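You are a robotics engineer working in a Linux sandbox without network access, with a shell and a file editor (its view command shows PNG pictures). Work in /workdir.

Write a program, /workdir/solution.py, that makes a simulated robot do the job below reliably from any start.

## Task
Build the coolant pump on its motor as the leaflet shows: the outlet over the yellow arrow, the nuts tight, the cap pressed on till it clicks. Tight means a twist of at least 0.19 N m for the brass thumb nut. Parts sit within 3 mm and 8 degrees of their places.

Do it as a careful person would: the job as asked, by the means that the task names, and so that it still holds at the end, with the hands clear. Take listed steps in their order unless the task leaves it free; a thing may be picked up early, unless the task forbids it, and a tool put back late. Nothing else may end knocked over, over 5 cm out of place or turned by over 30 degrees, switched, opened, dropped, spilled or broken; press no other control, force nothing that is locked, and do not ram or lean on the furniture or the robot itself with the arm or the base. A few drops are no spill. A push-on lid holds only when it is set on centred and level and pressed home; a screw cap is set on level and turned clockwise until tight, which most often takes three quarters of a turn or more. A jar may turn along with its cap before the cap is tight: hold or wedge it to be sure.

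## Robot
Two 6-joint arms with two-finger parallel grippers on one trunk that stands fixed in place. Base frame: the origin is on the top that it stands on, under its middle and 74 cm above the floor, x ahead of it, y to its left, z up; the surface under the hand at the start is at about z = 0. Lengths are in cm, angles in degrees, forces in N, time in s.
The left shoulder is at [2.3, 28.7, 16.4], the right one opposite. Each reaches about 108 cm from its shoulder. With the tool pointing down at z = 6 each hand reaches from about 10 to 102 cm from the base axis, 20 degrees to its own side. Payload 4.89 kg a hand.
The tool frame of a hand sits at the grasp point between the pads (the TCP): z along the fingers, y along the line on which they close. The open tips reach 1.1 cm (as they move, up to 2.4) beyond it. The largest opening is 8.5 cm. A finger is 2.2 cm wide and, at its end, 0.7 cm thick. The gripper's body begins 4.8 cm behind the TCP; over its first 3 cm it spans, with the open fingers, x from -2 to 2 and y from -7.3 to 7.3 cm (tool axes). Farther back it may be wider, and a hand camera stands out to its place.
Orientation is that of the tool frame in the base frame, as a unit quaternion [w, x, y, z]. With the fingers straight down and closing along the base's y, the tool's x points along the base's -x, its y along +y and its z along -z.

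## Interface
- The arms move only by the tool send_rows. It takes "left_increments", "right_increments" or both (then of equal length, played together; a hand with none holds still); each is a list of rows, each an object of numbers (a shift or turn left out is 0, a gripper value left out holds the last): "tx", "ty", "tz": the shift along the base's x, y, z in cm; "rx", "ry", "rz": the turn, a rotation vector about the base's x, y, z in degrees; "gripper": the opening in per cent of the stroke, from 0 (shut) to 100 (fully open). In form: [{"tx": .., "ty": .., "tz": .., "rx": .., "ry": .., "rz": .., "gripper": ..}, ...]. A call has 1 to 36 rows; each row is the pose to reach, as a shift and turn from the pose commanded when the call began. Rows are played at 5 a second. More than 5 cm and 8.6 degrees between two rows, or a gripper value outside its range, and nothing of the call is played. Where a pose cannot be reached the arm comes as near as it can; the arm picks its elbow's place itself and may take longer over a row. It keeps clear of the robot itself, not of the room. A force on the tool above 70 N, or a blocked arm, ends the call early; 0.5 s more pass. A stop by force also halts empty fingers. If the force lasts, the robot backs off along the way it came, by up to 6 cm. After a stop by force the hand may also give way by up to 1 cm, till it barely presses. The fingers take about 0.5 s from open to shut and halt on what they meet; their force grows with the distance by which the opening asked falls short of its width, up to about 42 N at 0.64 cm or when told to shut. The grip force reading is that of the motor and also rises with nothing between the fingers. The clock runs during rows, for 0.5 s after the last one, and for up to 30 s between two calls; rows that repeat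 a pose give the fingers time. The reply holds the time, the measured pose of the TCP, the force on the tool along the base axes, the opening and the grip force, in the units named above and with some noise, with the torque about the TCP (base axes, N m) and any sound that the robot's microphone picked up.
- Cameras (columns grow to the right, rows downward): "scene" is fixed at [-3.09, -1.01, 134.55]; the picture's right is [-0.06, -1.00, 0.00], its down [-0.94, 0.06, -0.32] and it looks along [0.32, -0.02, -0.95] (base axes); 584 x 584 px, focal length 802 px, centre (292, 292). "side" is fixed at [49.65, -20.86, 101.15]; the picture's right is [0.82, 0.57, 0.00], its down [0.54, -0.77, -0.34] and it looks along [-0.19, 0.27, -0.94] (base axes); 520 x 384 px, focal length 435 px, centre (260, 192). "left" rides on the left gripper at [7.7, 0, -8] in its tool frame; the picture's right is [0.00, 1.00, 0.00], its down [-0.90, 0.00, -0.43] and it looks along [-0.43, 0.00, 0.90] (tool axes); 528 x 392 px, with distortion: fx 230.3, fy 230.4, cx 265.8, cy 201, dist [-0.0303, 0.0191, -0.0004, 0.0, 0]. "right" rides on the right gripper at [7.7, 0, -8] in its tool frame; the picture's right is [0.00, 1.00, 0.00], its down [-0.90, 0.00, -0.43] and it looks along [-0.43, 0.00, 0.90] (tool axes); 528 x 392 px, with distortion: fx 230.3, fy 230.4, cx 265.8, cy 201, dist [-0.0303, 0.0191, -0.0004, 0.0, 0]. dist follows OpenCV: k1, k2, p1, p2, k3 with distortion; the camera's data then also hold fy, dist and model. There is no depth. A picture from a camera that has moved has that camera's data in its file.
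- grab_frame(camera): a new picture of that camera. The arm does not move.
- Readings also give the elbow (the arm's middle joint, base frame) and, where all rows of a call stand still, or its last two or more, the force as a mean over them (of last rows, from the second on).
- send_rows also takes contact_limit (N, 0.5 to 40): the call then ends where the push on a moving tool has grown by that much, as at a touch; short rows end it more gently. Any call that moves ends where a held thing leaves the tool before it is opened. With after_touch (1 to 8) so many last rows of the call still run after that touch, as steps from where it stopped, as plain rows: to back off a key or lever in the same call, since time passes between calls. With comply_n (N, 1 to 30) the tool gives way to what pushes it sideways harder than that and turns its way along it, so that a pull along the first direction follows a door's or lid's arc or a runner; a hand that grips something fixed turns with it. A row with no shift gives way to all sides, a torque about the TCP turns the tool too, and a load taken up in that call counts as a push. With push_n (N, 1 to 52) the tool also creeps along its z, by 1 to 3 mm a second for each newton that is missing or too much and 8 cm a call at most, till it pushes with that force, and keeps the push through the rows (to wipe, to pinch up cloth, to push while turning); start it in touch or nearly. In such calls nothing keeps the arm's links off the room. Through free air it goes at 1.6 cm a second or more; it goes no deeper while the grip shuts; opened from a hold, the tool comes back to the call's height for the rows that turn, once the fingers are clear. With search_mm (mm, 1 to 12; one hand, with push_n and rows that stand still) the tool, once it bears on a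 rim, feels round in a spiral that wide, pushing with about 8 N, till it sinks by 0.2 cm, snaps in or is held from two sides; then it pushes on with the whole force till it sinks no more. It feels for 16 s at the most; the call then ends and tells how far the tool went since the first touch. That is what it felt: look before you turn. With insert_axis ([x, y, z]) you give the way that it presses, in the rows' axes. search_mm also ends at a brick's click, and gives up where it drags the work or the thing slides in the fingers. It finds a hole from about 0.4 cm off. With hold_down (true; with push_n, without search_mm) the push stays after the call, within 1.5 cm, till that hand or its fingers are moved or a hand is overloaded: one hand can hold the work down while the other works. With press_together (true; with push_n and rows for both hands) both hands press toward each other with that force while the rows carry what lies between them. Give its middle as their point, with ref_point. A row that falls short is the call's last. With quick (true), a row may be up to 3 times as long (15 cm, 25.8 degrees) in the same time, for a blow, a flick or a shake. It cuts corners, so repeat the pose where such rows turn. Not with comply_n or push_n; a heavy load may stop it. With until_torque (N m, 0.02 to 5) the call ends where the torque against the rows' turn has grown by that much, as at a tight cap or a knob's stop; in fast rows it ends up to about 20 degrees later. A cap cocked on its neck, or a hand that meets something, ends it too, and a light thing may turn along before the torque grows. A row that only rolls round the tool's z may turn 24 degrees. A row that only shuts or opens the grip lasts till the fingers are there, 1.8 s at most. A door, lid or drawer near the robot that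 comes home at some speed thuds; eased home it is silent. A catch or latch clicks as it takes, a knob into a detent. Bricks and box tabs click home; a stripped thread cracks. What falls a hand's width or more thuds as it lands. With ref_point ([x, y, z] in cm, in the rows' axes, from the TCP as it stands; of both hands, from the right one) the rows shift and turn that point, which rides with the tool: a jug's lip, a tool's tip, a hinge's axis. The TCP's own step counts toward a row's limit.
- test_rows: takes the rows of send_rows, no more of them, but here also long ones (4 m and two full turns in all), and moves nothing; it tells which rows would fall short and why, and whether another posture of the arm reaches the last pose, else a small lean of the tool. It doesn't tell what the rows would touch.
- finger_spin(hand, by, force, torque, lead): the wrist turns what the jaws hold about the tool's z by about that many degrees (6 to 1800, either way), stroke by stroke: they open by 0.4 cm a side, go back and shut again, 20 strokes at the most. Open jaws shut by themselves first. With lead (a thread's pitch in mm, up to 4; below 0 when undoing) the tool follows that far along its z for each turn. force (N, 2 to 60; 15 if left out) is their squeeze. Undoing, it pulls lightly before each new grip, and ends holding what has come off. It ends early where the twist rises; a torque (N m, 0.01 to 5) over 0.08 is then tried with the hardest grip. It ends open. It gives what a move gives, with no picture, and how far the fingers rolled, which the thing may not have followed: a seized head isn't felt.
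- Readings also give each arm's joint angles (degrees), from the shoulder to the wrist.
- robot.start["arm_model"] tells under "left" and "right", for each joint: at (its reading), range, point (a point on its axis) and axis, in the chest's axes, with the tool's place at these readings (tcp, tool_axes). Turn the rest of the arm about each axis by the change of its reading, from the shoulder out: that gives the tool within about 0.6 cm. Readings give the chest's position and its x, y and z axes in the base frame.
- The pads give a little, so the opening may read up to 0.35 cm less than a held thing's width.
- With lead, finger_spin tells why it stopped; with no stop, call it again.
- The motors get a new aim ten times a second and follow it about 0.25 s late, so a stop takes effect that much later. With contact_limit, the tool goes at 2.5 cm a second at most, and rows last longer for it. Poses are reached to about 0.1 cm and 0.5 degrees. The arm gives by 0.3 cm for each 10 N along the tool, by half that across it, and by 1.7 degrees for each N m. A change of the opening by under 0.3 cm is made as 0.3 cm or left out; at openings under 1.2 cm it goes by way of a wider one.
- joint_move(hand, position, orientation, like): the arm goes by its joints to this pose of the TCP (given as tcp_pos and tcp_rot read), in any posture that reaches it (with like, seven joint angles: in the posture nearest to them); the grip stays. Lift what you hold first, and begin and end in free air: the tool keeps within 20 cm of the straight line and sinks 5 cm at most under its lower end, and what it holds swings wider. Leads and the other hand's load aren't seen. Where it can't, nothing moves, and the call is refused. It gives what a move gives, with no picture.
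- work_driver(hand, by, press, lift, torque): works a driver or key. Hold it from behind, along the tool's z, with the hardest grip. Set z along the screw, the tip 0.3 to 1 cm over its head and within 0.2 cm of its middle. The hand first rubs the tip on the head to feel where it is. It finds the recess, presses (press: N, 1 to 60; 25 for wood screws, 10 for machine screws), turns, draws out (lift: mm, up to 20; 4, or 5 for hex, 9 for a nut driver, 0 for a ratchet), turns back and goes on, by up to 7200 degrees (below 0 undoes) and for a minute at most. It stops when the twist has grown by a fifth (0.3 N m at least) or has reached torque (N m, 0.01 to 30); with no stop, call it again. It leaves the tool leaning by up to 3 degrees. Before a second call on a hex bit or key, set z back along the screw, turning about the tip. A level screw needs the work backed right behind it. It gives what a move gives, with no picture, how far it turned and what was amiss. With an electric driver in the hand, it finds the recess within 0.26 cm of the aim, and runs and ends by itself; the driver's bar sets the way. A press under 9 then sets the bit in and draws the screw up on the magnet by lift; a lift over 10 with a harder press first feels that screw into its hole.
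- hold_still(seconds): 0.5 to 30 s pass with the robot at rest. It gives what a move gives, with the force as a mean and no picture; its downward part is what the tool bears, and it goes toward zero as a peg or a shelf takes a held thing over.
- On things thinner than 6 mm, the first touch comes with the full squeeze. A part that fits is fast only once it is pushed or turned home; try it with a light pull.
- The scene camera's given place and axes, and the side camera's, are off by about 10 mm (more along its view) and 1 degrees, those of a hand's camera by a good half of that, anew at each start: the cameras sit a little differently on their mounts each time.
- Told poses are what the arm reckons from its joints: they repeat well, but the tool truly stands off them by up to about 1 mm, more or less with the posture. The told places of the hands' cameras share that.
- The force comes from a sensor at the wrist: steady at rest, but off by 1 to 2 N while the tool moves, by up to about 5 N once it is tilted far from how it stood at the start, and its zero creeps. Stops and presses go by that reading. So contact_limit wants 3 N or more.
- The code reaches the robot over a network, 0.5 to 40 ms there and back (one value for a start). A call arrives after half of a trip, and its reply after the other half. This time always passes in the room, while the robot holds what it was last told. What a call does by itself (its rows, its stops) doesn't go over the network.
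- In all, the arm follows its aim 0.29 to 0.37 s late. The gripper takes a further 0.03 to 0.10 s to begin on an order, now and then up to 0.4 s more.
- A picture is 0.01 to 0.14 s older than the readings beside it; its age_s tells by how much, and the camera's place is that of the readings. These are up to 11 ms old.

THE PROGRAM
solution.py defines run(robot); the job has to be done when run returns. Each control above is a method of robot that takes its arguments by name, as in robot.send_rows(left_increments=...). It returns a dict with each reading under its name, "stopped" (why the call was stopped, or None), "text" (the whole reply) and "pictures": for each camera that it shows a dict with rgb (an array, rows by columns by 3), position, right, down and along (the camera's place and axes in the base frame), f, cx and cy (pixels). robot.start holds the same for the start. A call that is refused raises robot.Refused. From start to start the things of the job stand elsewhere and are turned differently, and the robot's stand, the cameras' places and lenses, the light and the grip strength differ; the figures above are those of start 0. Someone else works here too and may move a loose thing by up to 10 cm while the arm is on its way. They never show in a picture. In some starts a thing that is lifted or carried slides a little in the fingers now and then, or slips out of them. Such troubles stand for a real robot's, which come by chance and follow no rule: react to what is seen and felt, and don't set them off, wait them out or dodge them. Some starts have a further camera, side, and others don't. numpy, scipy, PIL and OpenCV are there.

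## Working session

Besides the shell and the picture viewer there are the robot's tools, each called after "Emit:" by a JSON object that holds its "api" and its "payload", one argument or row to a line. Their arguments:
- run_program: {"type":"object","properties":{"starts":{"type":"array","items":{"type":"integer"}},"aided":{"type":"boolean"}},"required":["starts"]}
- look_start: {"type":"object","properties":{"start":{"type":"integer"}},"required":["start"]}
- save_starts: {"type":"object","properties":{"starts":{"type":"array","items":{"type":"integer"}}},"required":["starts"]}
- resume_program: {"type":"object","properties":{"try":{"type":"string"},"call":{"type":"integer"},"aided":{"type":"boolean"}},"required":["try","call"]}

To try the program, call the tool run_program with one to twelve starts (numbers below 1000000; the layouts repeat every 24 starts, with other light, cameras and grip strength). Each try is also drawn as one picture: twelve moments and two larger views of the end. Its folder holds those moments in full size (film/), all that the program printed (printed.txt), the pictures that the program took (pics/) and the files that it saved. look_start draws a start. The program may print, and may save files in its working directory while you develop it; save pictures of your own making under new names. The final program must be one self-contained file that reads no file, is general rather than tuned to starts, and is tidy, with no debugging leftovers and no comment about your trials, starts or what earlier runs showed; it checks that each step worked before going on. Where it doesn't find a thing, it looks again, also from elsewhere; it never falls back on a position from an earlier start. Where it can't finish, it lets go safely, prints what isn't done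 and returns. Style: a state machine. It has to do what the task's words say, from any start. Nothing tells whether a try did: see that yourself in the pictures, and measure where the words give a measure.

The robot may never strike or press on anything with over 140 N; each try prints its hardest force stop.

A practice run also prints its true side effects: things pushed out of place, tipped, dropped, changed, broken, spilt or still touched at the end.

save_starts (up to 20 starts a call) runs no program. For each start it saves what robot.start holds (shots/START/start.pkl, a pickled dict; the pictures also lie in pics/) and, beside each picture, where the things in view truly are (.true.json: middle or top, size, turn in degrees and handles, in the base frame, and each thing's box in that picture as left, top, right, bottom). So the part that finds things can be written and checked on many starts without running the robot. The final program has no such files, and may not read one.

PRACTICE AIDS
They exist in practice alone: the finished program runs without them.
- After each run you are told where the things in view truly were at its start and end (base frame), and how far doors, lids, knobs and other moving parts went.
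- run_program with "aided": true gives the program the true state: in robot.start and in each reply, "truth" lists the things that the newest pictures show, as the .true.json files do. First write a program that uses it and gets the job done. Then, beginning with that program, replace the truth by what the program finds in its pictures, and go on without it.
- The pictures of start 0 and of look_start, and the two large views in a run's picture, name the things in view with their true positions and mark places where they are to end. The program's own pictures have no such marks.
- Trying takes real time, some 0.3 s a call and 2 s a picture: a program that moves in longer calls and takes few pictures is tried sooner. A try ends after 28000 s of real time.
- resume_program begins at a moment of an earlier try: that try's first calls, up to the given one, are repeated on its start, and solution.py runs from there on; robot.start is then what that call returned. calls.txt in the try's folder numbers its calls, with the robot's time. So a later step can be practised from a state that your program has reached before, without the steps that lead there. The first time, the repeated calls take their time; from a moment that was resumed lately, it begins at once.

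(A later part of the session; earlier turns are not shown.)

Emit:
{"api": "run_program", "payload": {
  "starts": [0,3,6,8,11,18,20,23],
  "aided": true
}}

```text
start 0: the program ran to its end; ended at 823 s after 820 calls; force stops 0; side effects: none; picture: runs/031_start0/film.png
truly, at the start (base frame, cm): pump motor middle [44.3, -22.5, 8.9], turned -116.0 degrees; white rear casing middle [36.2, -8.8, 2.1], turned -138.0 degrees; ceramic spindle middle [30.8, 26.5, 3.4], turned -68.0 degrees; carbon thrust ring middle [30.6, 21.6, 1.7], turned -68.0 degrees; carbon thrust ring middle [34.5, 23.2, 1.7], turned -68.0 degrees; green impeller middle [27.5, -1.5, 1.5], turned 87.0 degrees; red casing seal middle [34.9, 16.3, 1.6], turned -68.0 degrees; black front casing middle [20.2, -16.2, 2.3], turned -163.0 degrees; brass inlet strainer middle [23.0, 5.8, 1.1], turned -51.0 degrees; brass thumb nut middle [44.5, -6.0, 0.8], turned -74.0 degrees; brass thumb nut middle [31.7, -21.7, 0.8], turned 28.0 degrees; brass thumb nut middle [21.8, -29.4, 0.8], turned -66.0 degrees; orange inlet cap middle [44.9, 0.2, 0.9], turned -149.0 degrees; pump leaflet middle [67.5, 0.9, 13.3], turned -97.0 degrees; pump parts board middle [32.3, 22.8, 1.1], turned -68.0 degrees
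truly, at the end (base frame, cm): pump motor middle [44.3, -22.5, 8.9], turned -116.0 degrees; white rear casing middle [36.2, -8.8, 2.1], turned -138.0 degrees; ceramic spindle middle [31.2, 26.4, 3.4], turned -68.0 degrees; carbon thrust ring middle [31.1, 21.6, 1.7], turned -68.0 degrees; carbon thrust ring middle [59.1, 16.2, 0.8], turned -96.0 degrees; green impeller middle [27.5, -1.5, 1.5], turned 87.0 degrees; red casing seal middle [35.5, 16.5, 1.6], turned -64.0 degrees; black front casing middle [20.2, -16.2, 2.3], turned -163.0 degrees; brass inlet strainer middle [23.0, 5.8, 1.1], turned -51.0 degrees; brass thumb nut middle [44.5, -6.0, 0.8], turned -74.0 degrees; brass thumb nut middle [31.7, -21.7, 0.8], turned 28.0 degrees; brass thumb nut middle [21.8, -29.4, 0.8], turned -66.0 degrees; orange inlet cap middle [46.1, 6.0, 0.9], turned -66.0 degrees; pump leaflet middle [67.5, 0.9, 13.3], turned -97.0 degrees; pump parts board middle [32.7, 22.7, 1.1], turned -68.0 degrees
Setback: the cap is not between the fingers.
Setback: the seal is not gripped as planned.
Setback: the seal is not gripped as planned.
Setback: not found: seal.
Setback: not found: seal.
Setback: not found: seal.
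Setback: not found: seal.
Setback: no hand can take the lower thrust ring.
Setback: no hand can take the lower thrust ring.
Setback: no hand can take the lower thrust ring.
Setback: no hand can take the lower thrust ring.
Setback: the lower thrust ring is not where it was.
Setback: no hand can take the lower thrust ring.

start 3: the program ran to its end; ended at 952 s after 918 calls; force stops 0; side effects: none; picture: runs/031_start3/film.png
truly, at the start (base frame, cm): pump motor middle [29.1, 15.6, 8.9], turned 78.0 degrees; white rear casing middle [8.4, 28.3, 2.1], turned 88.0 degrees; ceramic spindle middle [36.1, 43.1, 3.4], turned -87.0 degrees; carbon thrust ring middle [34.3, 38.5, 1.7], turned -87.0 degrees; carbon thrust ring middle [38.5, 38.7, 1.7], turned -87.0 degrees; green impeller middle [27.6, 43.7, 1.5], turned -109.0 degrees; red casing seal middle [36.6, 32.1, 1.6], turned -87.0 degrees; black front casing middle [9.5, -13.3, 2.3], turned -166.0 degrees; brass inlet strainer middle [41.4, 18.9, 1.1], turned 56.0 degrees; brass thumb nut middle [29.4, 4.9, 0.8], turned 108.0 degrees; brass thumb nut middle [48.7, 3.7, 0.8], turned 47.0 degrees; brass thumb nut middle [47.0, -13.5, 0.8], turned -51.0 degrees; orange inlet cap middle [33.9, -21.7, 0.9], turned -162.0 degrees; pump leaflet middle [63.2, 4.6, 13.3], turned -93.0 degrees; pump parts board middle [36.3, 39.1, 1.1], turned -87.0 degrees
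truly, at the end (base frame, cm): 
Setback: stopped in row 4 (right hand): the held thing left the tool; the commanded pose is now the measured one.
Setback: the thumb nut 1 is not gripped as planned.
Setback: no hand can take the thumb nut 1.
Setback: the thumb nut 1 is not gripped as planned.
Setback: no hand can take the thumb nut 1.
Setback: no hand can take the thumb nut 1.
Setback: stopped in row 4 (left hand): the held thing left the tool; the commanded pose is now the measured one.
Setback: the fingers met something at the strainer.
Setback: the fingers met something at the strainer.
Setback: the fingers met something at the strainer.
Setback: the fingers met something at the strainer.
Setback: the fingers met something at the strainer.
Setback: the fingers met something at the strainer.

start 6: the program ran to its end; ended at 960 s after 951 calls; force stops 1, the hardest at 70 N; side effects: pump nut1 on the floor; picture: runs/031_start6/film.png
truly, at the start (base frame, cm): pump motor middle [21.4, -7.9, 8.9], turned 85.0 degrees; white rear casing middle [39.2, 45.4, 2.1], turned 36.0 degrees; ceramic spindle middle [22.3, 29.8, 3.4], turned -90.0 degrees; carbon thrust ring middle [20.3, 25.3, 1.7], turned -90.0 degrees; carbon thrust ring middle [24.5, 25.3, 1.7], turned -90.0 degrees; green impeller middle [51.3, 23.3, 1.5], turned 171.0 degrees; red casing seal middle [22.3, 18.8, 1.6], turned -90.0 degrees; black front casing middle [15.0, -22.9, 2.3], turned 18.0 degrees; brass inlet strainer middle [7.3, 4.9, 1.1], turned 50.0 degrees; brass thumb nut middle [33.5, -12.2, 0.8], turned 131.0 degrees; brass thumb nut middle [30.0, -37.1, 0.8], turned 41.0 degrees; brass thumb nut middle [35.0, -3.8, 0.8], turned -3.0 degrees; orange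 inlet cap middle [27.3, -23.5, 0.9], turned -40.0 degrees; pump leaflet middle [62.5, -5.6, 13.3], turned -88.0 degrees
truly, at the end (base frame, cm): pump motor middle [21.4, -7.9, 8.9], turned 85.0 degrees; white rear casing middle [40.1, 33.1, 2.1], turned -82.0 degrees; ceramic spindle middle [22.4, 29.8, 3.4], turned -89.0 degrees; carbon thrust ring middle [20.5, 25.3, 1.7], turned -89.0 degrees; carbon thrust ring middle [24.8, 25.5, 1.6], turned -85.0 degrees; green impeller middle [51.3, 23.3, 1.5], turned 171.0 degrees; red casing seal middle [25.0, 23.6, 1.5], turned -126.0 degrees; black front casing middle [15.0, -22.9, 2.3], turned 18.0 degrees; brass inlet strainer middle [7.3, 4.9, 1.1], turned 50.0 degrees; brass thumb nut middle [33.5, -12.2, 0.8], turned 131.0 degrees; brass thumb nut middle [-97.2, -130.3, -72.8], turned -47.0 degrees; brass thumb nut middle [35.0, -3.8, 0.8], turned -3.0 degrees; orange inlet cap middle [40.1, -21.1, 0.9], turned -64.0 degrees
Setback: no hand can take the thumb nut 1.
Setback: no hand can take the thumb nut 1.
Setback: no hand can take the thumb nut 1.
Setback: no hand can take the thumb nut 1.
Setback: no hand can take the thumb nut 1.
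Setback: no hand can take the thumb nut 1.
Setback: stopped in row 1 (left hand): the force on the tool passed its limit at 70 N (the readings are from after the stop); the commanded pose is now the measured one.
Setback: not found: seal.
Setback: not found: seal.
Setback: not found: seal.
Setback: not found: seal.
Setback: not found: seal.
Setback: not found: seal.

start 8: the program ran to its end; ended at 914 s after 821 calls; force stops 0; side effects: none; picture: runs/031_start8/film.png
truly, at the start (base frame, cm): pump motor middle [23.2, -14.7, 8.9], turned 177.0 degrees; white rear casing middle [-3.9, -17.4, 2.1], turned -64.0 degrees; ceramic spindle middle [8.5, 5.7, 3.4], turned -45.0 degrees; carbon thrust ring middle [10.3, 1.1, 1.7], turned -45.0 degrees; carbon thrust ring middle [13.2, 4.0, 1.7], turned -45.0 degrees; green impeller middle [8.4, 19.0, 1.5], turned -33.0 degrees; red casing seal middle [16.3, -2.1, 1.6], turned -45.0 degrees; black front casing middle [32.5, -34.6, 2.3], turned -54.0 degrees; brass inlet strainer middle [7.9, -6.9, 1.1], turned 49.0 degrees; brass thumb nut middle [49.2, -52.6, 0.8], turned 177.0 degrees; brass thumb nut middle [39.0, -21.5, 0.8], turned -180.0 degrees; brass thumb nut middle [18.4, -24.6, 0.8], turned -35.0 degrees; orange inlet cap middle [54.7, -38.7, 0.9], turned -4.0 degrees; pump leaflet middle [48.2, -2.6, 13.3], turned -55.0 degrees
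truly, at the end (base frame, cm): pump motor middle [23.2, -14.7, 8.9], turned 177.0 degrees; white rear casing middle [-4.1, -17.1, 2.1], turned -53.0 degrees; ceramic spindle middle [8.5, 5.6, 3.4], turned -45.0 degrees; carbon thrust ring middle [10.2, 1.1, 1.7], turned -45.0 degrees; carbon thrust ring middle [13.2, 4.0, 1.7], turned -45.0 degrees; green impeller middle [19.5, 2.1, 1.8], turned -113.0 degrees; red casing seal middle [11.5, -4.5, 0.9], turned 69.0 degrees; black front casing middle [32.5, -34.6, 2.3], turned -54.0 degrees; brass inlet strainer middle [28.0, 27.1, 1.1], turned 15.0 degrees; brass thumb nut middle [49.2, -52.6, 0.8], turned 177.0 degrees; brass thumb nut middle [39.0, -21.5, 0.8], turned -180.0 degrees; brass thumb nut middle [-5.3, -10.2, 0.8], turned -43.0 degrees; orange inlet cap middle [54.7, -38.7, 0.9], turned -4.0 degrees; pump parts board middle [11.3, 2.8, 1.1], turned -45.0 degrees; pump leaflet middle [48.2, -2.6, 13.3], turned -55.0 degrees
Setback: the thumb nut 1 is not made out.
Setback: the thumb nut 1 is not made out.
Setback: the thumb nut 1 is not made out.
Setback: the thumb nut 1 is not made out.
Setback: the thumb nut 1 is not made out.
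Setback: the thumb nut 1 is not made out.
Setback: the fingers met something at the impeller.
Setback: the fingers met something at the impeller.
Setback: the fingers met something at the impeller.
Setback: the fingers met something at the impeller.
Setback: the fingers met something at the impeller.
Setback: the fingers met something at the impeller.
Setback: the fingers met something at the seal.
Setback: stopped in row 16 (left hand): the arm was blocked (forearm on something outside); the commanded pose is now the measured one.
Setback: stopped in row 16 (left hand): the arm was blocked (forearm on something outside); the commanded pose is now the measured one.

start 11: the program ran to its end; ended at 826 s after 779 calls; force stops 0; side effects: none; picture: runs/031_start11/film.png
truly, at the start (base frame, cm): pump motor middle [44.3, -20.5, 8.9], turned -79.0 degrees; white rear casing middle [28.3, 26.5, 2.1], turned 99.0 degrees; ceramic spindle middle [41.5, 19.9, 3.4], turned -75.0 degrees; carbon thrust ring middle [40.8, 15.1, 1.7], turned -75.0 degrees; carbon thrust ring middle [44.8, 16.2, 1.7], turned -75.0 degrees; green impeller middle [23.0, 8.0, 1.5], turned -6.0 degrees; red casing seal middle [44.4, 9.3, 1.6], turned -75.0 degrees; black front casing middle [44.2, -36.5, 2.3], turned -105.0 degrees; brass inlet strainer middle [29.9, 1.0, 1.1], turned 121.0 degrees; brass thumb nut middle [31.4, -6.6, 0.8], turned 178.0 degrees; brass thumb nut middle [28.8, -27.1, 0.8], turned -22.0 degrees; brass thumb nut middle [44.5, -6.3, 0.8], turned -115.0 degrees; orange inlet cap middle [21.8, -17.7, 0.9], turned -91.0 degrees; pump leaflet middle [62.5, 8.7, 13.3], turned -87.0 degrees; pump parts board middle [42.6, 16.1, 1.1],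 turned -75.0 degrees
truly, at the end (base frame, cm): pump motor middle [44.3, -20.5, 8.9], turned -79.0 degrees; white rear casing middle [28.3, 26.5, 2.1], turned 99.0 degrees; ceramic spindle middle [41.7, 20.6, 3.4], turned -74.0 degrees; carbon thrust ring middle [41.0, 15.9, 1.6], turned -73.0 degrees; carbon thrust ring middle [3.3, 34.5, 0.8], turned -39.0 degrees; green impeller middle [23.0, 8.0, 1.5], turned -6.0 degrees; red casing seal middle [44.4, 12.6, 1.4], turned -142.0 degrees; black front casing middle [44.2, -36.5, 2.3], turned -105.0 degrees; brass inlet strainer middle [34.0, 3.0, 1.1], turned -68.0 degrees; brass thumb nut middle [31.4, -6.7, 0.8], turned 178.0 degrees; brass thumb nut middle [28.8, -27.1, 0.8], turned -22.0 degrees; brass thumb nut middle [37.4, -19.3, 0.8], turned 58.0 degrees; orange inlet cap middle [15.8, -21.1, 0.9], turned 81.0 degrees; pump parts board middle [42.8, 16.8, 1.1], turned -73.0 degrees; pump leaflet middle [62.5, 8.7, 13.3], turned -87.0 degrees
Setback: the fingers met something at the lower thrust ring.

start 18: the program ran to its end; ended at 849 s after 694 calls; force stops 0; side effects: none; picture: runs/031_start18/film.png
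truly, at the start (base frame, cm): pump motor middle [26.6, -7.6, 8.9], turned -132.0 degrees; white rear casing middle [19.2, 13.6, 2.1], turned -162.0 degrees; ceramic spindle middle [5.7, 8.5, 3.4], turned -44.0 degrees; carbon thrust ring middle [7.5, 4.0, 1.7], turned -44.0 degrees; carbon thrust ring middle [10.5, 7.0, 1.7], turned -44.0 degrees; green impeller middle [-2.6, -10.1, 1.5], turned -177.0 degrees; red casing seal middle [13.6, 0.9, 1.6], turned -44.0 degrees; black front casing middle [7.6, -20.1, 2.3], turned 139.0 degrees; brass inlet strainer middle [12.0, -12.4, 1.1], turned -165.0 degrees; brass thumb nut middle [32.2, -19.2, 0.8], turned 21.0 degrees; brass thumb nut middle [53.1, -37.3, 0.8], turned 22.0 degrees; brass thumb nut middle [48.4, -30.5, 0.8], turned -56.0 degrees; orange inlet cap middle [36.5, -35.0, 0.9], turned -125.0 degrees; pump leaflet middle [49.4, 0.7, 13.3], turned -47.0 degrees
truly, at the end (base frame, cm): pump motor middle [26.6, -7.6, 8.9], turned -132.0 degrees; white rear casing middle [19.2, 13.7, 2.1], turned -163.0 degrees; ceramic spindle middle [1.0, 6.2, 0.4], turned 48.0 degrees; carbon thrust ring middle [7.5, 4.0, 1.7], turned -44.0 degrees; carbon thrust ring middle [10.5, 7.0, 1.7], turned -44.0 degrees; green impeller middle [25.0, -33.0, 1.5], turned 8.0 degrees; red casing seal middle [25.9, 8.9, 0.9], turned -142.0 degrees; black front casing middle [7.6, -20.1, 2.3], turned 139.0 degrees; brass inlet strainer middle [12.0, -12.4, 1.1], turned -165.0 degrees; brass thumb nut middle [32.2, -19.2, 0.8], turned 21.0 degrees; brass thumb nut middle [53.1, -37.3, 0.8], turned 22.0 degrees; brass thumb nut middle [48.4, -30.5, 0.8], turned -56.0 degrees; orange inlet cap middle [37.0, -29.8, 0.9], turned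 -69.0 degrees; pump parts board middle [8.6, 5.7, 1.1], turned -44.0 degrees
Setback: the spindle is not made out.
Setback: the spindle is not made out.
Setback: the spindle is not made out.
Setback: the spindle is not made out.
Setback: the spindle is not made out.
Setback: the spindle is not made out.

start 20: the program ran to its end; ended at 815 s after 718 calls; force stops 0; side effects: none; picture: runs/031_start20/film.png
truly, at the start (base frame, cm): pump motor middle [30.1, 14.8, 8.9], turned -135.0 degrees; white rear casing middle [38.7, 38.8, 2.1], turned 53.0 degrees; ceramic spindle middle [49.0, 34.3, 3.4], turned -133.0 degrees; carbon thrust ring middle [44.5, 32.4, 1.7], turned -133.0 degrees; carbon thrust ring middle [47.5, 29.5, 1.7], turned -133.0 degrees; green impeller middle [46.2, 48.6, 1.5], turned -177.0 degrees; red casing seal middle [41.5, 26.3, 1.6], turned -133.0 degrees; black front casing middle [8.1, 17.2, 2.3], turned 38.0 degrees; brass inlet strainer middle [39.3, 10.1, 1.1], turned -160.0 degrees; brass thumb nut middle [25.5, -0.6, 0.8], turned 26.0 degrees; brass thumb nut middle [21.2, -7.4, 0.8], turned -120.0 degrees; brass thumb nut middle [13.5, 10.4, 0.8], turned 52.0 degrees; orange inlet cap middle [9.0, -4.2, 0.9], turned -138.0 degrees; pump leaflet middle [53.3, 0.4, 13.3], turned -142.0 degrees; pump parts board middle [46.3, 31.4, 1.1], turned -133.0 degrees
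truly, at the end (base frame, cm): 
Setback: stopped in row 4 (left hand): the held thing left the tool; the commanded pose is now the measured one.
Setback: no clear way for the right hand to [  7. -31.  10.].
Setback: no clear way for the right hand to [  7. -31.  10.].
Setback: the left arm fell short.
Setback: no clear way for the left hand to [  7. -32.  25.].
Setback: no clear way for the left hand to [  7. -32.  25.].
Setback: no clear way for the left hand to [  7. -32.  25.].

start 23: the program ran to its end; ended at 916 s after 809 calls; force stops 0; side effects: none; picture: runs/031_start23/film.png
truly, at the start (base frame, cm): pump motor middle [11.2, -15.2, 8.9], turned 80.0 degrees; white rear casing middle [-6.7, -8.8, 2.1], turned -12.0 degrees; ceramic spindle middle [7.3, 8.0, 3.4], turned -44.0 degrees; carbon thrust ring middle [9.1, 3.4, 1.7], turned -44.0 degrees; carbon thrust ring middle [12.0, 6.5, 1.7], turned -44.0 degrees; green impeller middle [20.0, 7.8, 1.5], turned 56.0 degrees; red casing seal middle [15.2, 0.4, 1.6], turned -44.0 degrees; black front casing middle [30.6, -29.2, 2.3], turned 44.0 degrees; brass inlet strainer middle [28.5, -15.1, 1.1], turned 175.0 degrees; brass thumb nut middle [37.0, -17.5, 0.8], turned 115.0 degrees; brass thumb nut middle [25.1, -11.1, 0.8], turned -49.0 degrees; brass thumb nut middle [42.9, -28.5, 0.8], turned 73.0 degrees; orange inlet cap middle [39.5, -35.6, 0.9], turned 123.0 degrees; pump leaflet middle [48.6, 5.4, 13.3], turned -38.0 degrees
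truly, at the end (base frame, cm): pump motor middle [11.2, -15.2, 8.9], turned 80.0 degrees; white rear casing middle [-6.7, -8.8, 2.1], turned -12.0 degrees; ceramic spindle middle [3.3, 4.5, 0.4], turned -151.0 degrees; carbon thrust ring middle [9.1, 3.6, 1.7], turned -43.0 degrees; carbon thrust ring middle [8.3, 9.5, 0.9], turned -169.0 degrees; green impeller middle [19.1, 21.1, 1.5], turned -45.0 degrees; red casing seal middle [15.3, 0.8, 1.6], turned -41.0 degrees; black front casing middle [30.2, -29.2, 2.3], turned 50.0 degrees; brass inlet strainer middle [28.5, -15.1, 1.1], turned 175.0 degrees; brass thumb nut middle [37.0, -17.5, 0.8], turned 115.0 degrees; brass thumb nut middle [25.1, -11.1, 0.8], turned -49.0 degrees; brass thumb nut middle [33.8, -26.6, 1.2], turned -167.0 degrees; orange inlet cap middle [39.5, -35.6, 0.9], turned 123.0 degrees; pump parts board middle [10.1, 5.4, 1.1], turned -43.0 degrees; pump leaflet middle [49.4, 6.3, 13.3], turned -39.0 degrees
Setback: no hand can take the thumb nut 1.
Setback: no hand can take the thumb nut 1.
Setback: no hand can take the thumb nut 1.
Setback: no hand can take the thumb nut 1.
Setback: no hand can take the thumb nut 1.
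Setback: no hand can take the thumb nut 1.
Setback: the lower thrust ring is not gripped as planned.
Setback: the lower thrust ring is not where it was.
Setback: the lower thrust ring is not made out.
Setback: the fingers met something at the lower thrust ring.
Setback: no hand can take the lower thrust ring.
Setback: no hand can take the lower thrust ring.
Setback: the spindle is not gripped as planned.
Setback: the spindle is not made out.
Setback: the fingers met something at the spindle.
Setback: the fingers met something at the spindle.
Setback: the spindle is not gripped as planned.
Setback: the spindle is not gripped as planned.
Setback: stopped in row 4 (right hand): the held thing left the tool; the commanded pose is now the measured one.
```

```bash
cd /workdir && cat > tmp/res.py <<'E'
import sys,re
for run in sys.argv[1:]:
    print('==',run); last=[]
    for l in open(f'/workdir/runs/{run}/log.txt'):
        l=l.strip(); n=l.split()[0] if l else ''
        if 'IDENT' in l:
            a,b,c=l.split('IDENT')[1].split('|')
            a=re.sub(r'\[(\S+) (\S+) \S+\]',lambda m:f'{float(m[1]):.0f},{float(m[2]):.0f}',a); a=a.replace('thumb ','').replace('lower thrust ','').replace(' 4 v','')
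            a=re.sub(r'tilt (\d+)\.\d+',r't\1',a); b=re.sub(r'true (\S+) (\S+) z\[(\S+), \S+ yaw \S+ tilt ',lambda m:f'{float(m[1]):.0f},{float(m[2]):.0f},{m[3]} t',b)
            o='I'+a+'|'+b
        elif 'RES held' in l:
            o='HELD'+re.sub(r'tilt.*tilt','T',l.split('held')[1]).replace('thumb ','').replace('lower thrust ','').replace('setbacks ','s')
            if ' 0 T' in o: continue
        elif 'RES FAILED' in l: o='FAILED'
        elif 'SETBACK' in l and 'made out' not in l: o='!'+l.split('SETBACK')[1].split('|')[0][:42]
        elif 'Traceback' in l: o=l
        else: continue
        if o[:24] not in last: print(n,o)
        last=last[-2:]+[o[:24]]
E
python3 tmp/res.py 031_start0 031_start3 031_start6 031_start8
```

```text
== 031_start0
71 ! the cap is not between the fingers 
98 I cap 50,-5 low 0.00 t1 | 50,-5,0.0 t0 
140 I cap 56,1 low 0.00 t180 | 50,-5,5.0 t0 
172 I cap 46,27 low 0.00 t86 | 46,27,-0.5 t86 
224 I cap 46,27 low 0.00 t0 | 46,27,0.0 t0 
235 HELD cap 1 T 0 s0
265 I cap 3 v 55,10 low 0.25 t178 | 55,10,0.0 t180 
298 I cap 46,6 low 0.00 t86 | 46,6,-0.5 t86 
331 I cap 46,6 low 0.11 t0 | 46,6,0.0 t0 
341 HELD cap 2 T 0 s0
390 I seal 35,16 low 1.73 t1 | 35,16,1.4 t0 
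397 ! the seal is not gripped as planned 
429 I seal 35,16 low 1.74 t1 | 36,16,1.4 t0 
495 ! not found: seal 
661 FAILED
705 I ring 35,23 low 1.40 t0 | 35,23,1.4 t0 
717 HELD ring 1 T 0 s0
745 I ring 3 v 61,20 low 0.00 t102 | 59,16,-0.3 t90 
745 ! no hand can take the lower thrust ring 
793 ! the lower thrust ring is not where it was
820 I ring 61,20 low -0.00 t90 | 59,16,-0.3 t90 
820 FAILED
== 031_start3
106 I seal 37,32 low 1.75 t0 | 37,32,1.4 t0 
115 HELD seal 1 T 0 s0
148 I seal 37,34 low 0.74 t17 | 37,34,0.3 t16 
157 HELD seal 2 T 16 s0
171 ! stopped in row 4 (right hand): the held t
201 I nut 1 41,8 low -0.05 t38 | 41,8,-0.4 t90 
209 ! the thumb nut 1 is not gripped as planned
232 I nut 1 3 v 55,19 low -0.01 t78 | 41,8,-0.4 t90 
232 ! no hand can take the thumb nut 1 
282 I nut 1 55,-4 low -0.19 t90 | 47,-14,0.0 t0 
297 FAILED
336 I cap 34,-30 low 0.00 t180 | 34,-22,5.0 t0 
363 I cap 3 v 34,-30 low 0.00 t86 | 34,-30,-0.5 t86 
416 I cap 34,-30 low 0.00 t0 | 34,-30,0.0 t0 
428 HELD cap 1 T 0 s0
462 I cap 40,-30 low 0.00 t180 | 40,-30,0.0 t180 
493 I cap 3 v 40,-30 low -0.15 t86 | 40,-30,-0.5 t86 
527 I cap 40,-30 low 0.00 t0 | 40,-30,0.0 t0 
539 HELD cap 2 T 0 s0
590 I ring 47,43 low 0.00 t0 | 47,43,0.0 t0 
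604 HELD ring 1 T 0 s0
634 I ring 3 v 49,28 low 0.00 t0 | 47,43,5.1 t0 
644 ! stopped in row 4 (left hand): the held th
676 I ring 49,28 low 0.00 t0 | 47,43,5.1 t0 
687 HELD ring 2 T 180 s1
735 I strainer 44,8 low 0.10 t178 | 41,19,0.0 t0 
740 ! the fingers met something at the strainer
763 I strainer 3 v 44,8 low -0.03 t178 | 41,19,0.0 t0 
800 I strainer 44,8 low -0.03 t178 | 41,19,0.0 t0 
913 I strainer 43,8 low 0.00 t180 | 41,19,0.0 t0 
918 FAILED
== 031_start6
106 I rear casing 38,42 low 0.12 t0 | 38,42,0.0 t0 
115 HELD rear casing 1 T 0 s0
146 I rear casing 3 v 38,43 low 0.00 t68 | 38,44,-1.9 t68 
177 I rear casing 40,33 low 0.14 t0 | 40,33,0.0 t0 
186 HELD rear casing 2 T 0 s0
231 I cap 3 v 27,-34 low 0.15 t179 | 27,-24,5.0 t0 
281 I cap 3 v 34,-27 low 0.00 t86 | 34,-27,-0.5 t86 
310 I cap 3 v 34,-24 low 0.00 t0 | 34,-24,0.0 t0 
319 HELD cap 1 T 0 s0
353 I cap 47,-14 low 0.12 t179 | 34,-24,5.1 t0 
383 I cap 3 v 40,-21 low 0.00 t86 | 40,-21,-0.5 t86 
422 HELD cap 2 T 0 s0
469 I nut 1 3 v 55,-15 low 0.00 t90 | 34,-12,0.0 t0 
469 ! no hand can take the thumb nut 1 
524 FAILED
566 I seal 22,19 low 1.79 t0 | 22,19,1.4 t0 
573 ! stopped in row 1 (left hand): the force o
605 I seal 22,19 low 1.54 t0 | 22,19,1.4 t0 
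615 HELD seal 1 T 0 s1
675 ! not found: seal 
951 FAILED
== 031_start8
168 FAILED
224 I impeller 3 v 25,4 low -0.01 t72 | 25,4,-1.5 t72 
253 I impeller 16,18 low 0.00 t0 | 16,18,0.0 t0 
258 ! the fingers met something at the impeller
353 I impeller 3 v 16,18 low 0.00 t0 | 16,18,0.0 t0 
414 FAILED
441 I seal 3 v 16,-2 low 1.54 t0 | 16,-2,1.4 t0 
477 I seal 3 v 16,-3 low 1.61 t1 | 16,-3,1.4 t0 
487 HELD seal 1 T 0 s0
511 I seal 3 v 11,-4 low -0.04 t17 | 11,-4,-0.3 t15 
524 HELD seal 2 T 16 s0
568 I strainer 4,-8 low 0.00 t72 | 4,-8,-0.9 t72 
599 I strainer 16,-21 low -0.00 t72 | 16,-21,-0.9 t72 
632 I strainer 16,-27 low 0.11 t0 | 16,-27,0.0 t0 
641 HELD strainer 1 T 0 s0
674 I strainer 6,-29 low -0.03 t75 | 6,-29,-0.8 t72 
680 ! stopped in row 16 (left hand): the arm wa
710 I strainer 6,-29 low 0.00 t72 | 6,-29,-0.8 t72 
781 I strainer 28,24 low 0.00 t72 | 28,24,-0.7 t72 
806 I strainer 3 v 28,27 low 0.12 t0 | 28,27,0.0 t0 
815 HELD strainer 2 T 0 s2
```

```bash
cd /workdir && python3 tmp/res.py 031_start11 031_start18 031_start20 031_start23 | grep -v "HELD.* s0"
```

```text
== 031_start11
109 I ring 48,17 low 0.00 t90 | 48,17,-0.3 t90 
135 I ring 3 v 16,18 low 0.00 t90 | 16,18,-0.3 t90 
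168 I ring 16,18 low 0.00 t0 | 16,18,0.0 t0 
208 I ring 41,16 low 0.62 t15 | 41,16,1.3 t6 
213 ! the fingers met something at the lower th
244 I ring 41,16 low 1.35 t9 | 41,16,1.3 t6 
254 HELD ring 2 T 5 s1
302 I cap 21,-22 low -0.17 t85 | 21,-22,-0.5 t86 
350 I cap 3 v 19,-21 low 0.00 t0 | 19,-21,0.0 t0 
389 I cap 3 v -0,-28 low 0.00 t180 | 19,-21,4.9 t0 
422 I cap 16,-21 low -0.15 t87 | 16,-21,-0.5 t86 
455 I cap 16,-21 low 0.00 t0 | 16,-21,0.0 t0 
520 I seal 45,10 low 1.70 t0 | 45,10,1.4 t0 
564 I seal 44,13 low 0.77 t12 | 44,13,0.5 t12 
627 I nut 1 49,-4 low 0.00 t0 | 48,-4,0.0 t0 
672 I nut 1 37,-19 low 0.00 t0 | 37,-19,0.0 t0 
731 I strainer 36,2 low 0.00 t72 | 36,2,-0.8 t72 
764 I strainer 34,3 low 0.08 t0 | 34,3,0.0 t0 
== 031_start18
108 I seal 14,1 low 1.54 t0 | 14,1,1.4 t0 
149 I seal 26,9 low 0.06 t18 | 26,9,-0.3 t17 
188 I impeller 1 v 3,-9 low -0.02 t71 | 3,-9,-1.5 t72 
220 I impeller 22,-21 low -0.03 t71 | 22,-21,-1.5 t72 
251 I impeller 22,-27 low 0.00 t0 | 22,-27,0.0 t0 
313 I impeller 29,-51 low -0.00 t69 | 29,-51,-1.4 t68 
342 I impeller 25,-33 low 0.00 t0 | 25,-33,0.0 t0 
430 I cap 37,-36 low 0.00 t86 | 37,-36,-0.5 t86 
457 I cap 3 v 37,-33 low 0.00 t0 | 37,-33,0.0 t0 
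496 I cap 30,-34 low 0.15 t177 | 30,-34,0.0 t180 
551 I cap 3 v 37,-30 low 0.00 t0 | 37,-30,0.0 t0 
605 I spindle 6,9 low 0.60 t0 | 6,8,0.6 t0 
694 FAILED
== 031_start20
108 I ring 45,31 low 0.49 t11 | 45,31,0.6 t180 
151 I ring 68,27 low -0.15 t87 | 68,27,-0.3 t90 
184 I ring 52,21 low -0.14 t91 | 52,21,-0.3 t90 
216 I ring 25,30 low 0.00 t0 | 44,33,1.4 t1 
274 I impeller 71,34 low 0.00 t69 | 46,49,0.0 t0 
304 I impeller 52,21 low 0.09 t0 | 46,49,0.0 t0 
346 I impeller 52,24 low -0.00 t67 | 46,49,0.0 t0 
375 I impeller 52,21 low 0.13 t0 | 46,49,0.0 t0 
383 ! stopped in row 4 (left hand): the held th
407 I impeller 3 v 48,20 low 0.00 t69 | 46,49,0.0 t0 
437 I impeller 52,21 low 0.06 t0 | 46,49,0.0 t0 
449 HELD impeller 2 T 0 s1
496 I strainer 44,14 low 0.00 t72 | 39,10,0.0 t0 
528 I strainer 22,-21 low 0.06 t0 | 39,10,0.0 t0 
567 I strainer 7,-32 low 0.00 t180 | 39,10,0.0 t0 
572 ! no clear way for the right hand to [  7. 
583 ! the left arm fell short 
599 ! no clear way for the left hand to [  7. -
634 FAILED
676 I cap 12,-15 low 0.00 t86 | 9,-4,0.0 t0 
703 I cap 3 v 16,-18 low 0.00 t0 | 9,-4,0.0 t0 
== 031_start23
101 I nut 1 56,-10 low 0.00 t45 | 37,-18,0.0 t0 
101 ! no hand can take the thumb nut 1 
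176 FAILED
215 I ring 8,10 low 0.57 t10 | 8,10,0.6 t0 
227 ! the lower thrust ring is not gripped as p
259 I ring 18,3 low 0.33 t91 | 9,4,1.4 t0 
286 I ring 3 v none 18,3 | 9,4,1.4 t0 
337 I ring 40,1 low 0.04 t77 | 9,4,1.4 t0 
343 ! the fingers met something at the lower th
373 I ring 41,2 low 0.00 t90 | 9,4,1.4 t0 
373 ! no hand can take the lower thrust ring 
388 FAILED
419 I spindle 3 v 7,8 low 0.60 t0 | 7,8,0.6 t0 
453 I spindle 3 v 13,-4 low -0.11 t92 | 4,5,-0.2 t97 
463 ! the spindle is not gripped as planned 
495 I spindle none 30,-25 | 4,5,-0.2 t97 
526 ! the fingers met something at the spindle 
556 I spindle 18,-3 low 0.00 t90 | 3,4,-0.1 t90 
583 I spindle 3 v 13,-3 low 2.33 t85 | 3,4,-0.1 t90 
593 ! the spindle is not gripped as planned 
623 FAILED
665 I impeller 33,5 low 0.00 t69 | 32,5,-1.4 t68 
692 I impeller 19,21 low 0.16 t0 | 19,21,0.0 t0 
701 HELD impeller 1 T 0 s1
734 I impeller 24,17 low -0.02 t179 | 19,21,5.0 t0 
765 I impeller 29,-3 low -0.05 t72 | 29,-4,-1.5 t72 
794 I impeller 19,21 low 0.00 t0 | 19,21,0.0 t0 
```

```bash
cd /workdir && sl(){ awk -v a=$2 -v b=$3 '$1>=a && $1<=b' runs/031_start$1/log.txt | grep -v "  look\|  colour\|  search\|IDENT\|  fit\|TEXT" | cut -c1-${4:-170}; }; sl 0 64 72; echo; sl 6 570 574; echo; sl 8 254 259; echo; sl 8 88 112 120; grep -h FALLEN runs/031_start0/log.txt | tail -3;  grep -h FALLEN runs/031_start3/log.txt | sed -n 3,6p
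```

```text
  64   79.0   mounts [0.23 0.70 0.08 0.02 -0.75 0.39]
  65   82.5    > r 13 {'rz': 292.6}  [43.53 -22.92 23.53] F [0.30 0.00 0.10] Tz 0.00 w 5.02 g 0.00 
  67   85.3    > r 9 {'tx': 1.45, 'ty': 22.96, 'tz': -13.0, 'rz': 0.18}  [44.95 0.08 10.52] F [0.30 0.20 0.20] Tz -0.01 w 4.12 g 0.10 
  69   86.2    > r 1 {'tx': -0.04, 'ty': 0.07}  [44.92 0.15 10.52] F [0.80 0.60 0.10] Tz 0.00 w 4.12 g 0.00 
  70   89.9    > r 15 {'tz': -7.22} {'contact_limit': 8} [44.92 0.13 3.29] F [0.40 0.30 -0.20] Tz 0.01 w 4.12 g 0.20 
  71   89.9 SETBACK the cap is not between the fingers | true 49.70 -5.40 z[0.0, 1.8] yaw -144 tilt 0
  71   89.9 STATE recover cap right real 143
  72   91.4    > r 4 {'tz': 7.22}  [44.91 0.12 10.54] F [-0.10 0.30 -0.20] Tz -0.01 w 4.12 g 0.20 
  72   91.4 STATE search cap right real 144

 570  612.8    > l 1 {'tx': -0.03}  [19.22 18.74 10.47] F [0.40 0.30 -0.20] Tz -0.02 w 2.00 g 0.00 
 571  616.1    > l 13 {'tz': -6.5} {'contact_limit': 8} [19.12 18.78 3.99] F [0.10 0.10 0.20] Tz 0.00 w 2.00 g 0.00 
 573  617.3    > l 1 {}  [19.17 18.76 4.16] F [-3.40 2.60 11.10] Tz -0.02 w 0.59 g 0.20 stopped in row 1 (left hand): the force on the tool passed i
 573  617.3 SETBACK stopped in row 1 (left hand): the force on the tool passed its limit at 70 N (the readings are from after the stop); the commanded pose is now the mea
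 573  617.3 STATE recover seal left real 914
 574  618.8    > l 1 {'gripper': 17.53}  [19.17 18.76 4.16] F [-0.40 0.00 -0.40] Tz -0.01 w 1.48 g 0.00 

 255  263.1    > r 2 {'tx': 0.16, 'ty': -0.28, 'tz': -0.5, 'rz': 0.04}  [16.26 17.66 10.99] F [-0.30 0.00 0.40] Tz 0.01 w 5.59 g 0.10 
 257  264.0    > r 1 {'tx': -0.05, 'ty': -0.03}  [16.19 17.73 10.99] F [0.10 -0.30 0.30] Tz 0.00 w 5.59 g 0.00 
 258  267.5    > r 14 {'tz': -6.67} {'contact_limit': 8} [16.18 17.68 4.30] F [-0.20 0.00 0.10] Tz 0.01 w 5.59 g 0.00 
 258  267.5 SETBACK the fingers met something at the impeller | true 16.10 17.80 z[0.0, 3.0] yaw -104 tilt 0
 258  267.5 STATE recover impeller right real 407
 259  268.9    > r 4 {'tz': 6.67}  [16.17 17.69 10.97] F [0.10 -0.30 -0.60] Tz 0.00 w 5.59 g 0.00 
 259  268.9 STATE search impeller right real 408

  88  106.6    > l 2 {'rz': 0.07}  [15.08 -23.89 28.00] F [-0.90 -0.10 -0.20] Tz 0.01 w 8.47 g 0.10 
  90  108.1    > l 4 {'rz': 90.13}  [15.13 -23.92 28.00] F [-0.30 0.50 -0.10] Tz -0.02 w 8.47 g 0.00 
  92  109.2    > l 2 {'rz': -0.13}  [15.12 -23.92 28.00] F [-0.50 0.30 0.00] Tz -0.02 w 8.47 g 0.00 
  93  109.2 FALLEN thumb nut 1 0.54 -5,-10/2:.64*(.86-.00) 0.12 33,3/67:.53*(.36-.21)
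  93  109.2 STATE examine thumb nut 1 left real 175
  93  109.2 SETBACK the thumb nut 1 is not made out | true 39.00 -21.50 z[0.0, 1.5] yaw -180 tilt 0
  93  109.2 STATE recover thumb nut 1 left real 175
  93  109.2 STATE search thumb nut 1 left real 175
  95  114.4    > l 2 {}  [15.12 -23.92 28.00] F [-0.60 0.40 0.00] Tz -0.02 w 8.47 g 0.00 
  97  115.8    > l 4 {'rz': 90.03}  [15.12 -23.92 27.99] F [-0.60 0.00 0.10] Tz 0.01 w 8.47 g 0.10 
  99  116.9    > l 2 {'rz': -0.03}  [15.12 -23.92 27.98] F [-0.60 -0.10 0.10] Tz 0.00 w 8.47 g 0.00 
 101  118.5    > l 4 {'rz': 89.93}  [15.12 -23.92 27.97] F [-0.20 -0.30 -0.20] Tz 0.01 w 8.47 g 0.00 
 103  119.6    > l 2 {'rz': 0.07}  [15.12 -23.92 27.97] F [-0.20 -0.20 -0.10] Tz 0.00 w 8.47 g 0.00 
 105  122.7    > l 12 {'rz': -269.87}  [15.11 -23.95 28.03] F [-0.70 0.20 -0.20] Tz 0.01 w 8.47 g 0.10 
 107  123.8    > l 2 {'rz': -0.13}  [15.11 -23.95 28.04] F [-0.60 0.30 0.20] Tz 0.00 w 8.47 g 0.10 
 108  123.8 STATE examine thumb nut 1 left real 187
 108  123.8 SETBACK the thumb nut 1 is not made out | true 39.00 -21.50 z[0.0, 1.5] yaw -180 tilt 0
 108  123.8 STATE recover thumb nut 1 left real 187
 108  123.8 STATE search thumb nut 1 left real 187
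 110  125.0    > l 2 {}  [15.11 -23.95 28.04] F [-0.80 0.40 0.30] Tz 0.00 w 8.47 g 0.00 
 112  126.5    > l 4 {'rz': 90.13}  [15.10 -23.86 28.00] F [-0.20 -0.20 -0.10] Tz 0.01 w 8.47 g 0.10 
 661  684.1 FALLEN seal 0.03 63,20/12:.16*(.31-.21) 0.02 63,-11/6:.17*(.29-.29)
 690  712.3 FALLEN lower thrust ring 0.29 35,23/1:.62*(.71-.42) 0.11 60,21/77:.72*(.35-.33)
 735  752.8 FALLEN lower thrust ring 0.25 60,16/7:.69*(.43-.12) 0.09 59,5/94:.71*(.28-.25)
 188  193.2 FALLEN thumb nut 1 0.30 41,8/50:.73*(.42-.00) 0.13 54,-10/75:.57*(.35-.20)
 222  231.3 FALLEN thumb nut 1 0.18 55,19/77:.63*(.50-.36) 0.15 54,-10/72:.63*(.43-.31)
 267  277.7 FALLEN thumb nut 1 0.20 55,-5/82:.60*(.46-.23) 0.09 57,24/83:.52*(.30-.22)
 321  335.9 FALLEN cap 0.60 34,-30/178:.94*(.64-.00) 0.18 56,-6/79:.65*(.43-.26)
```

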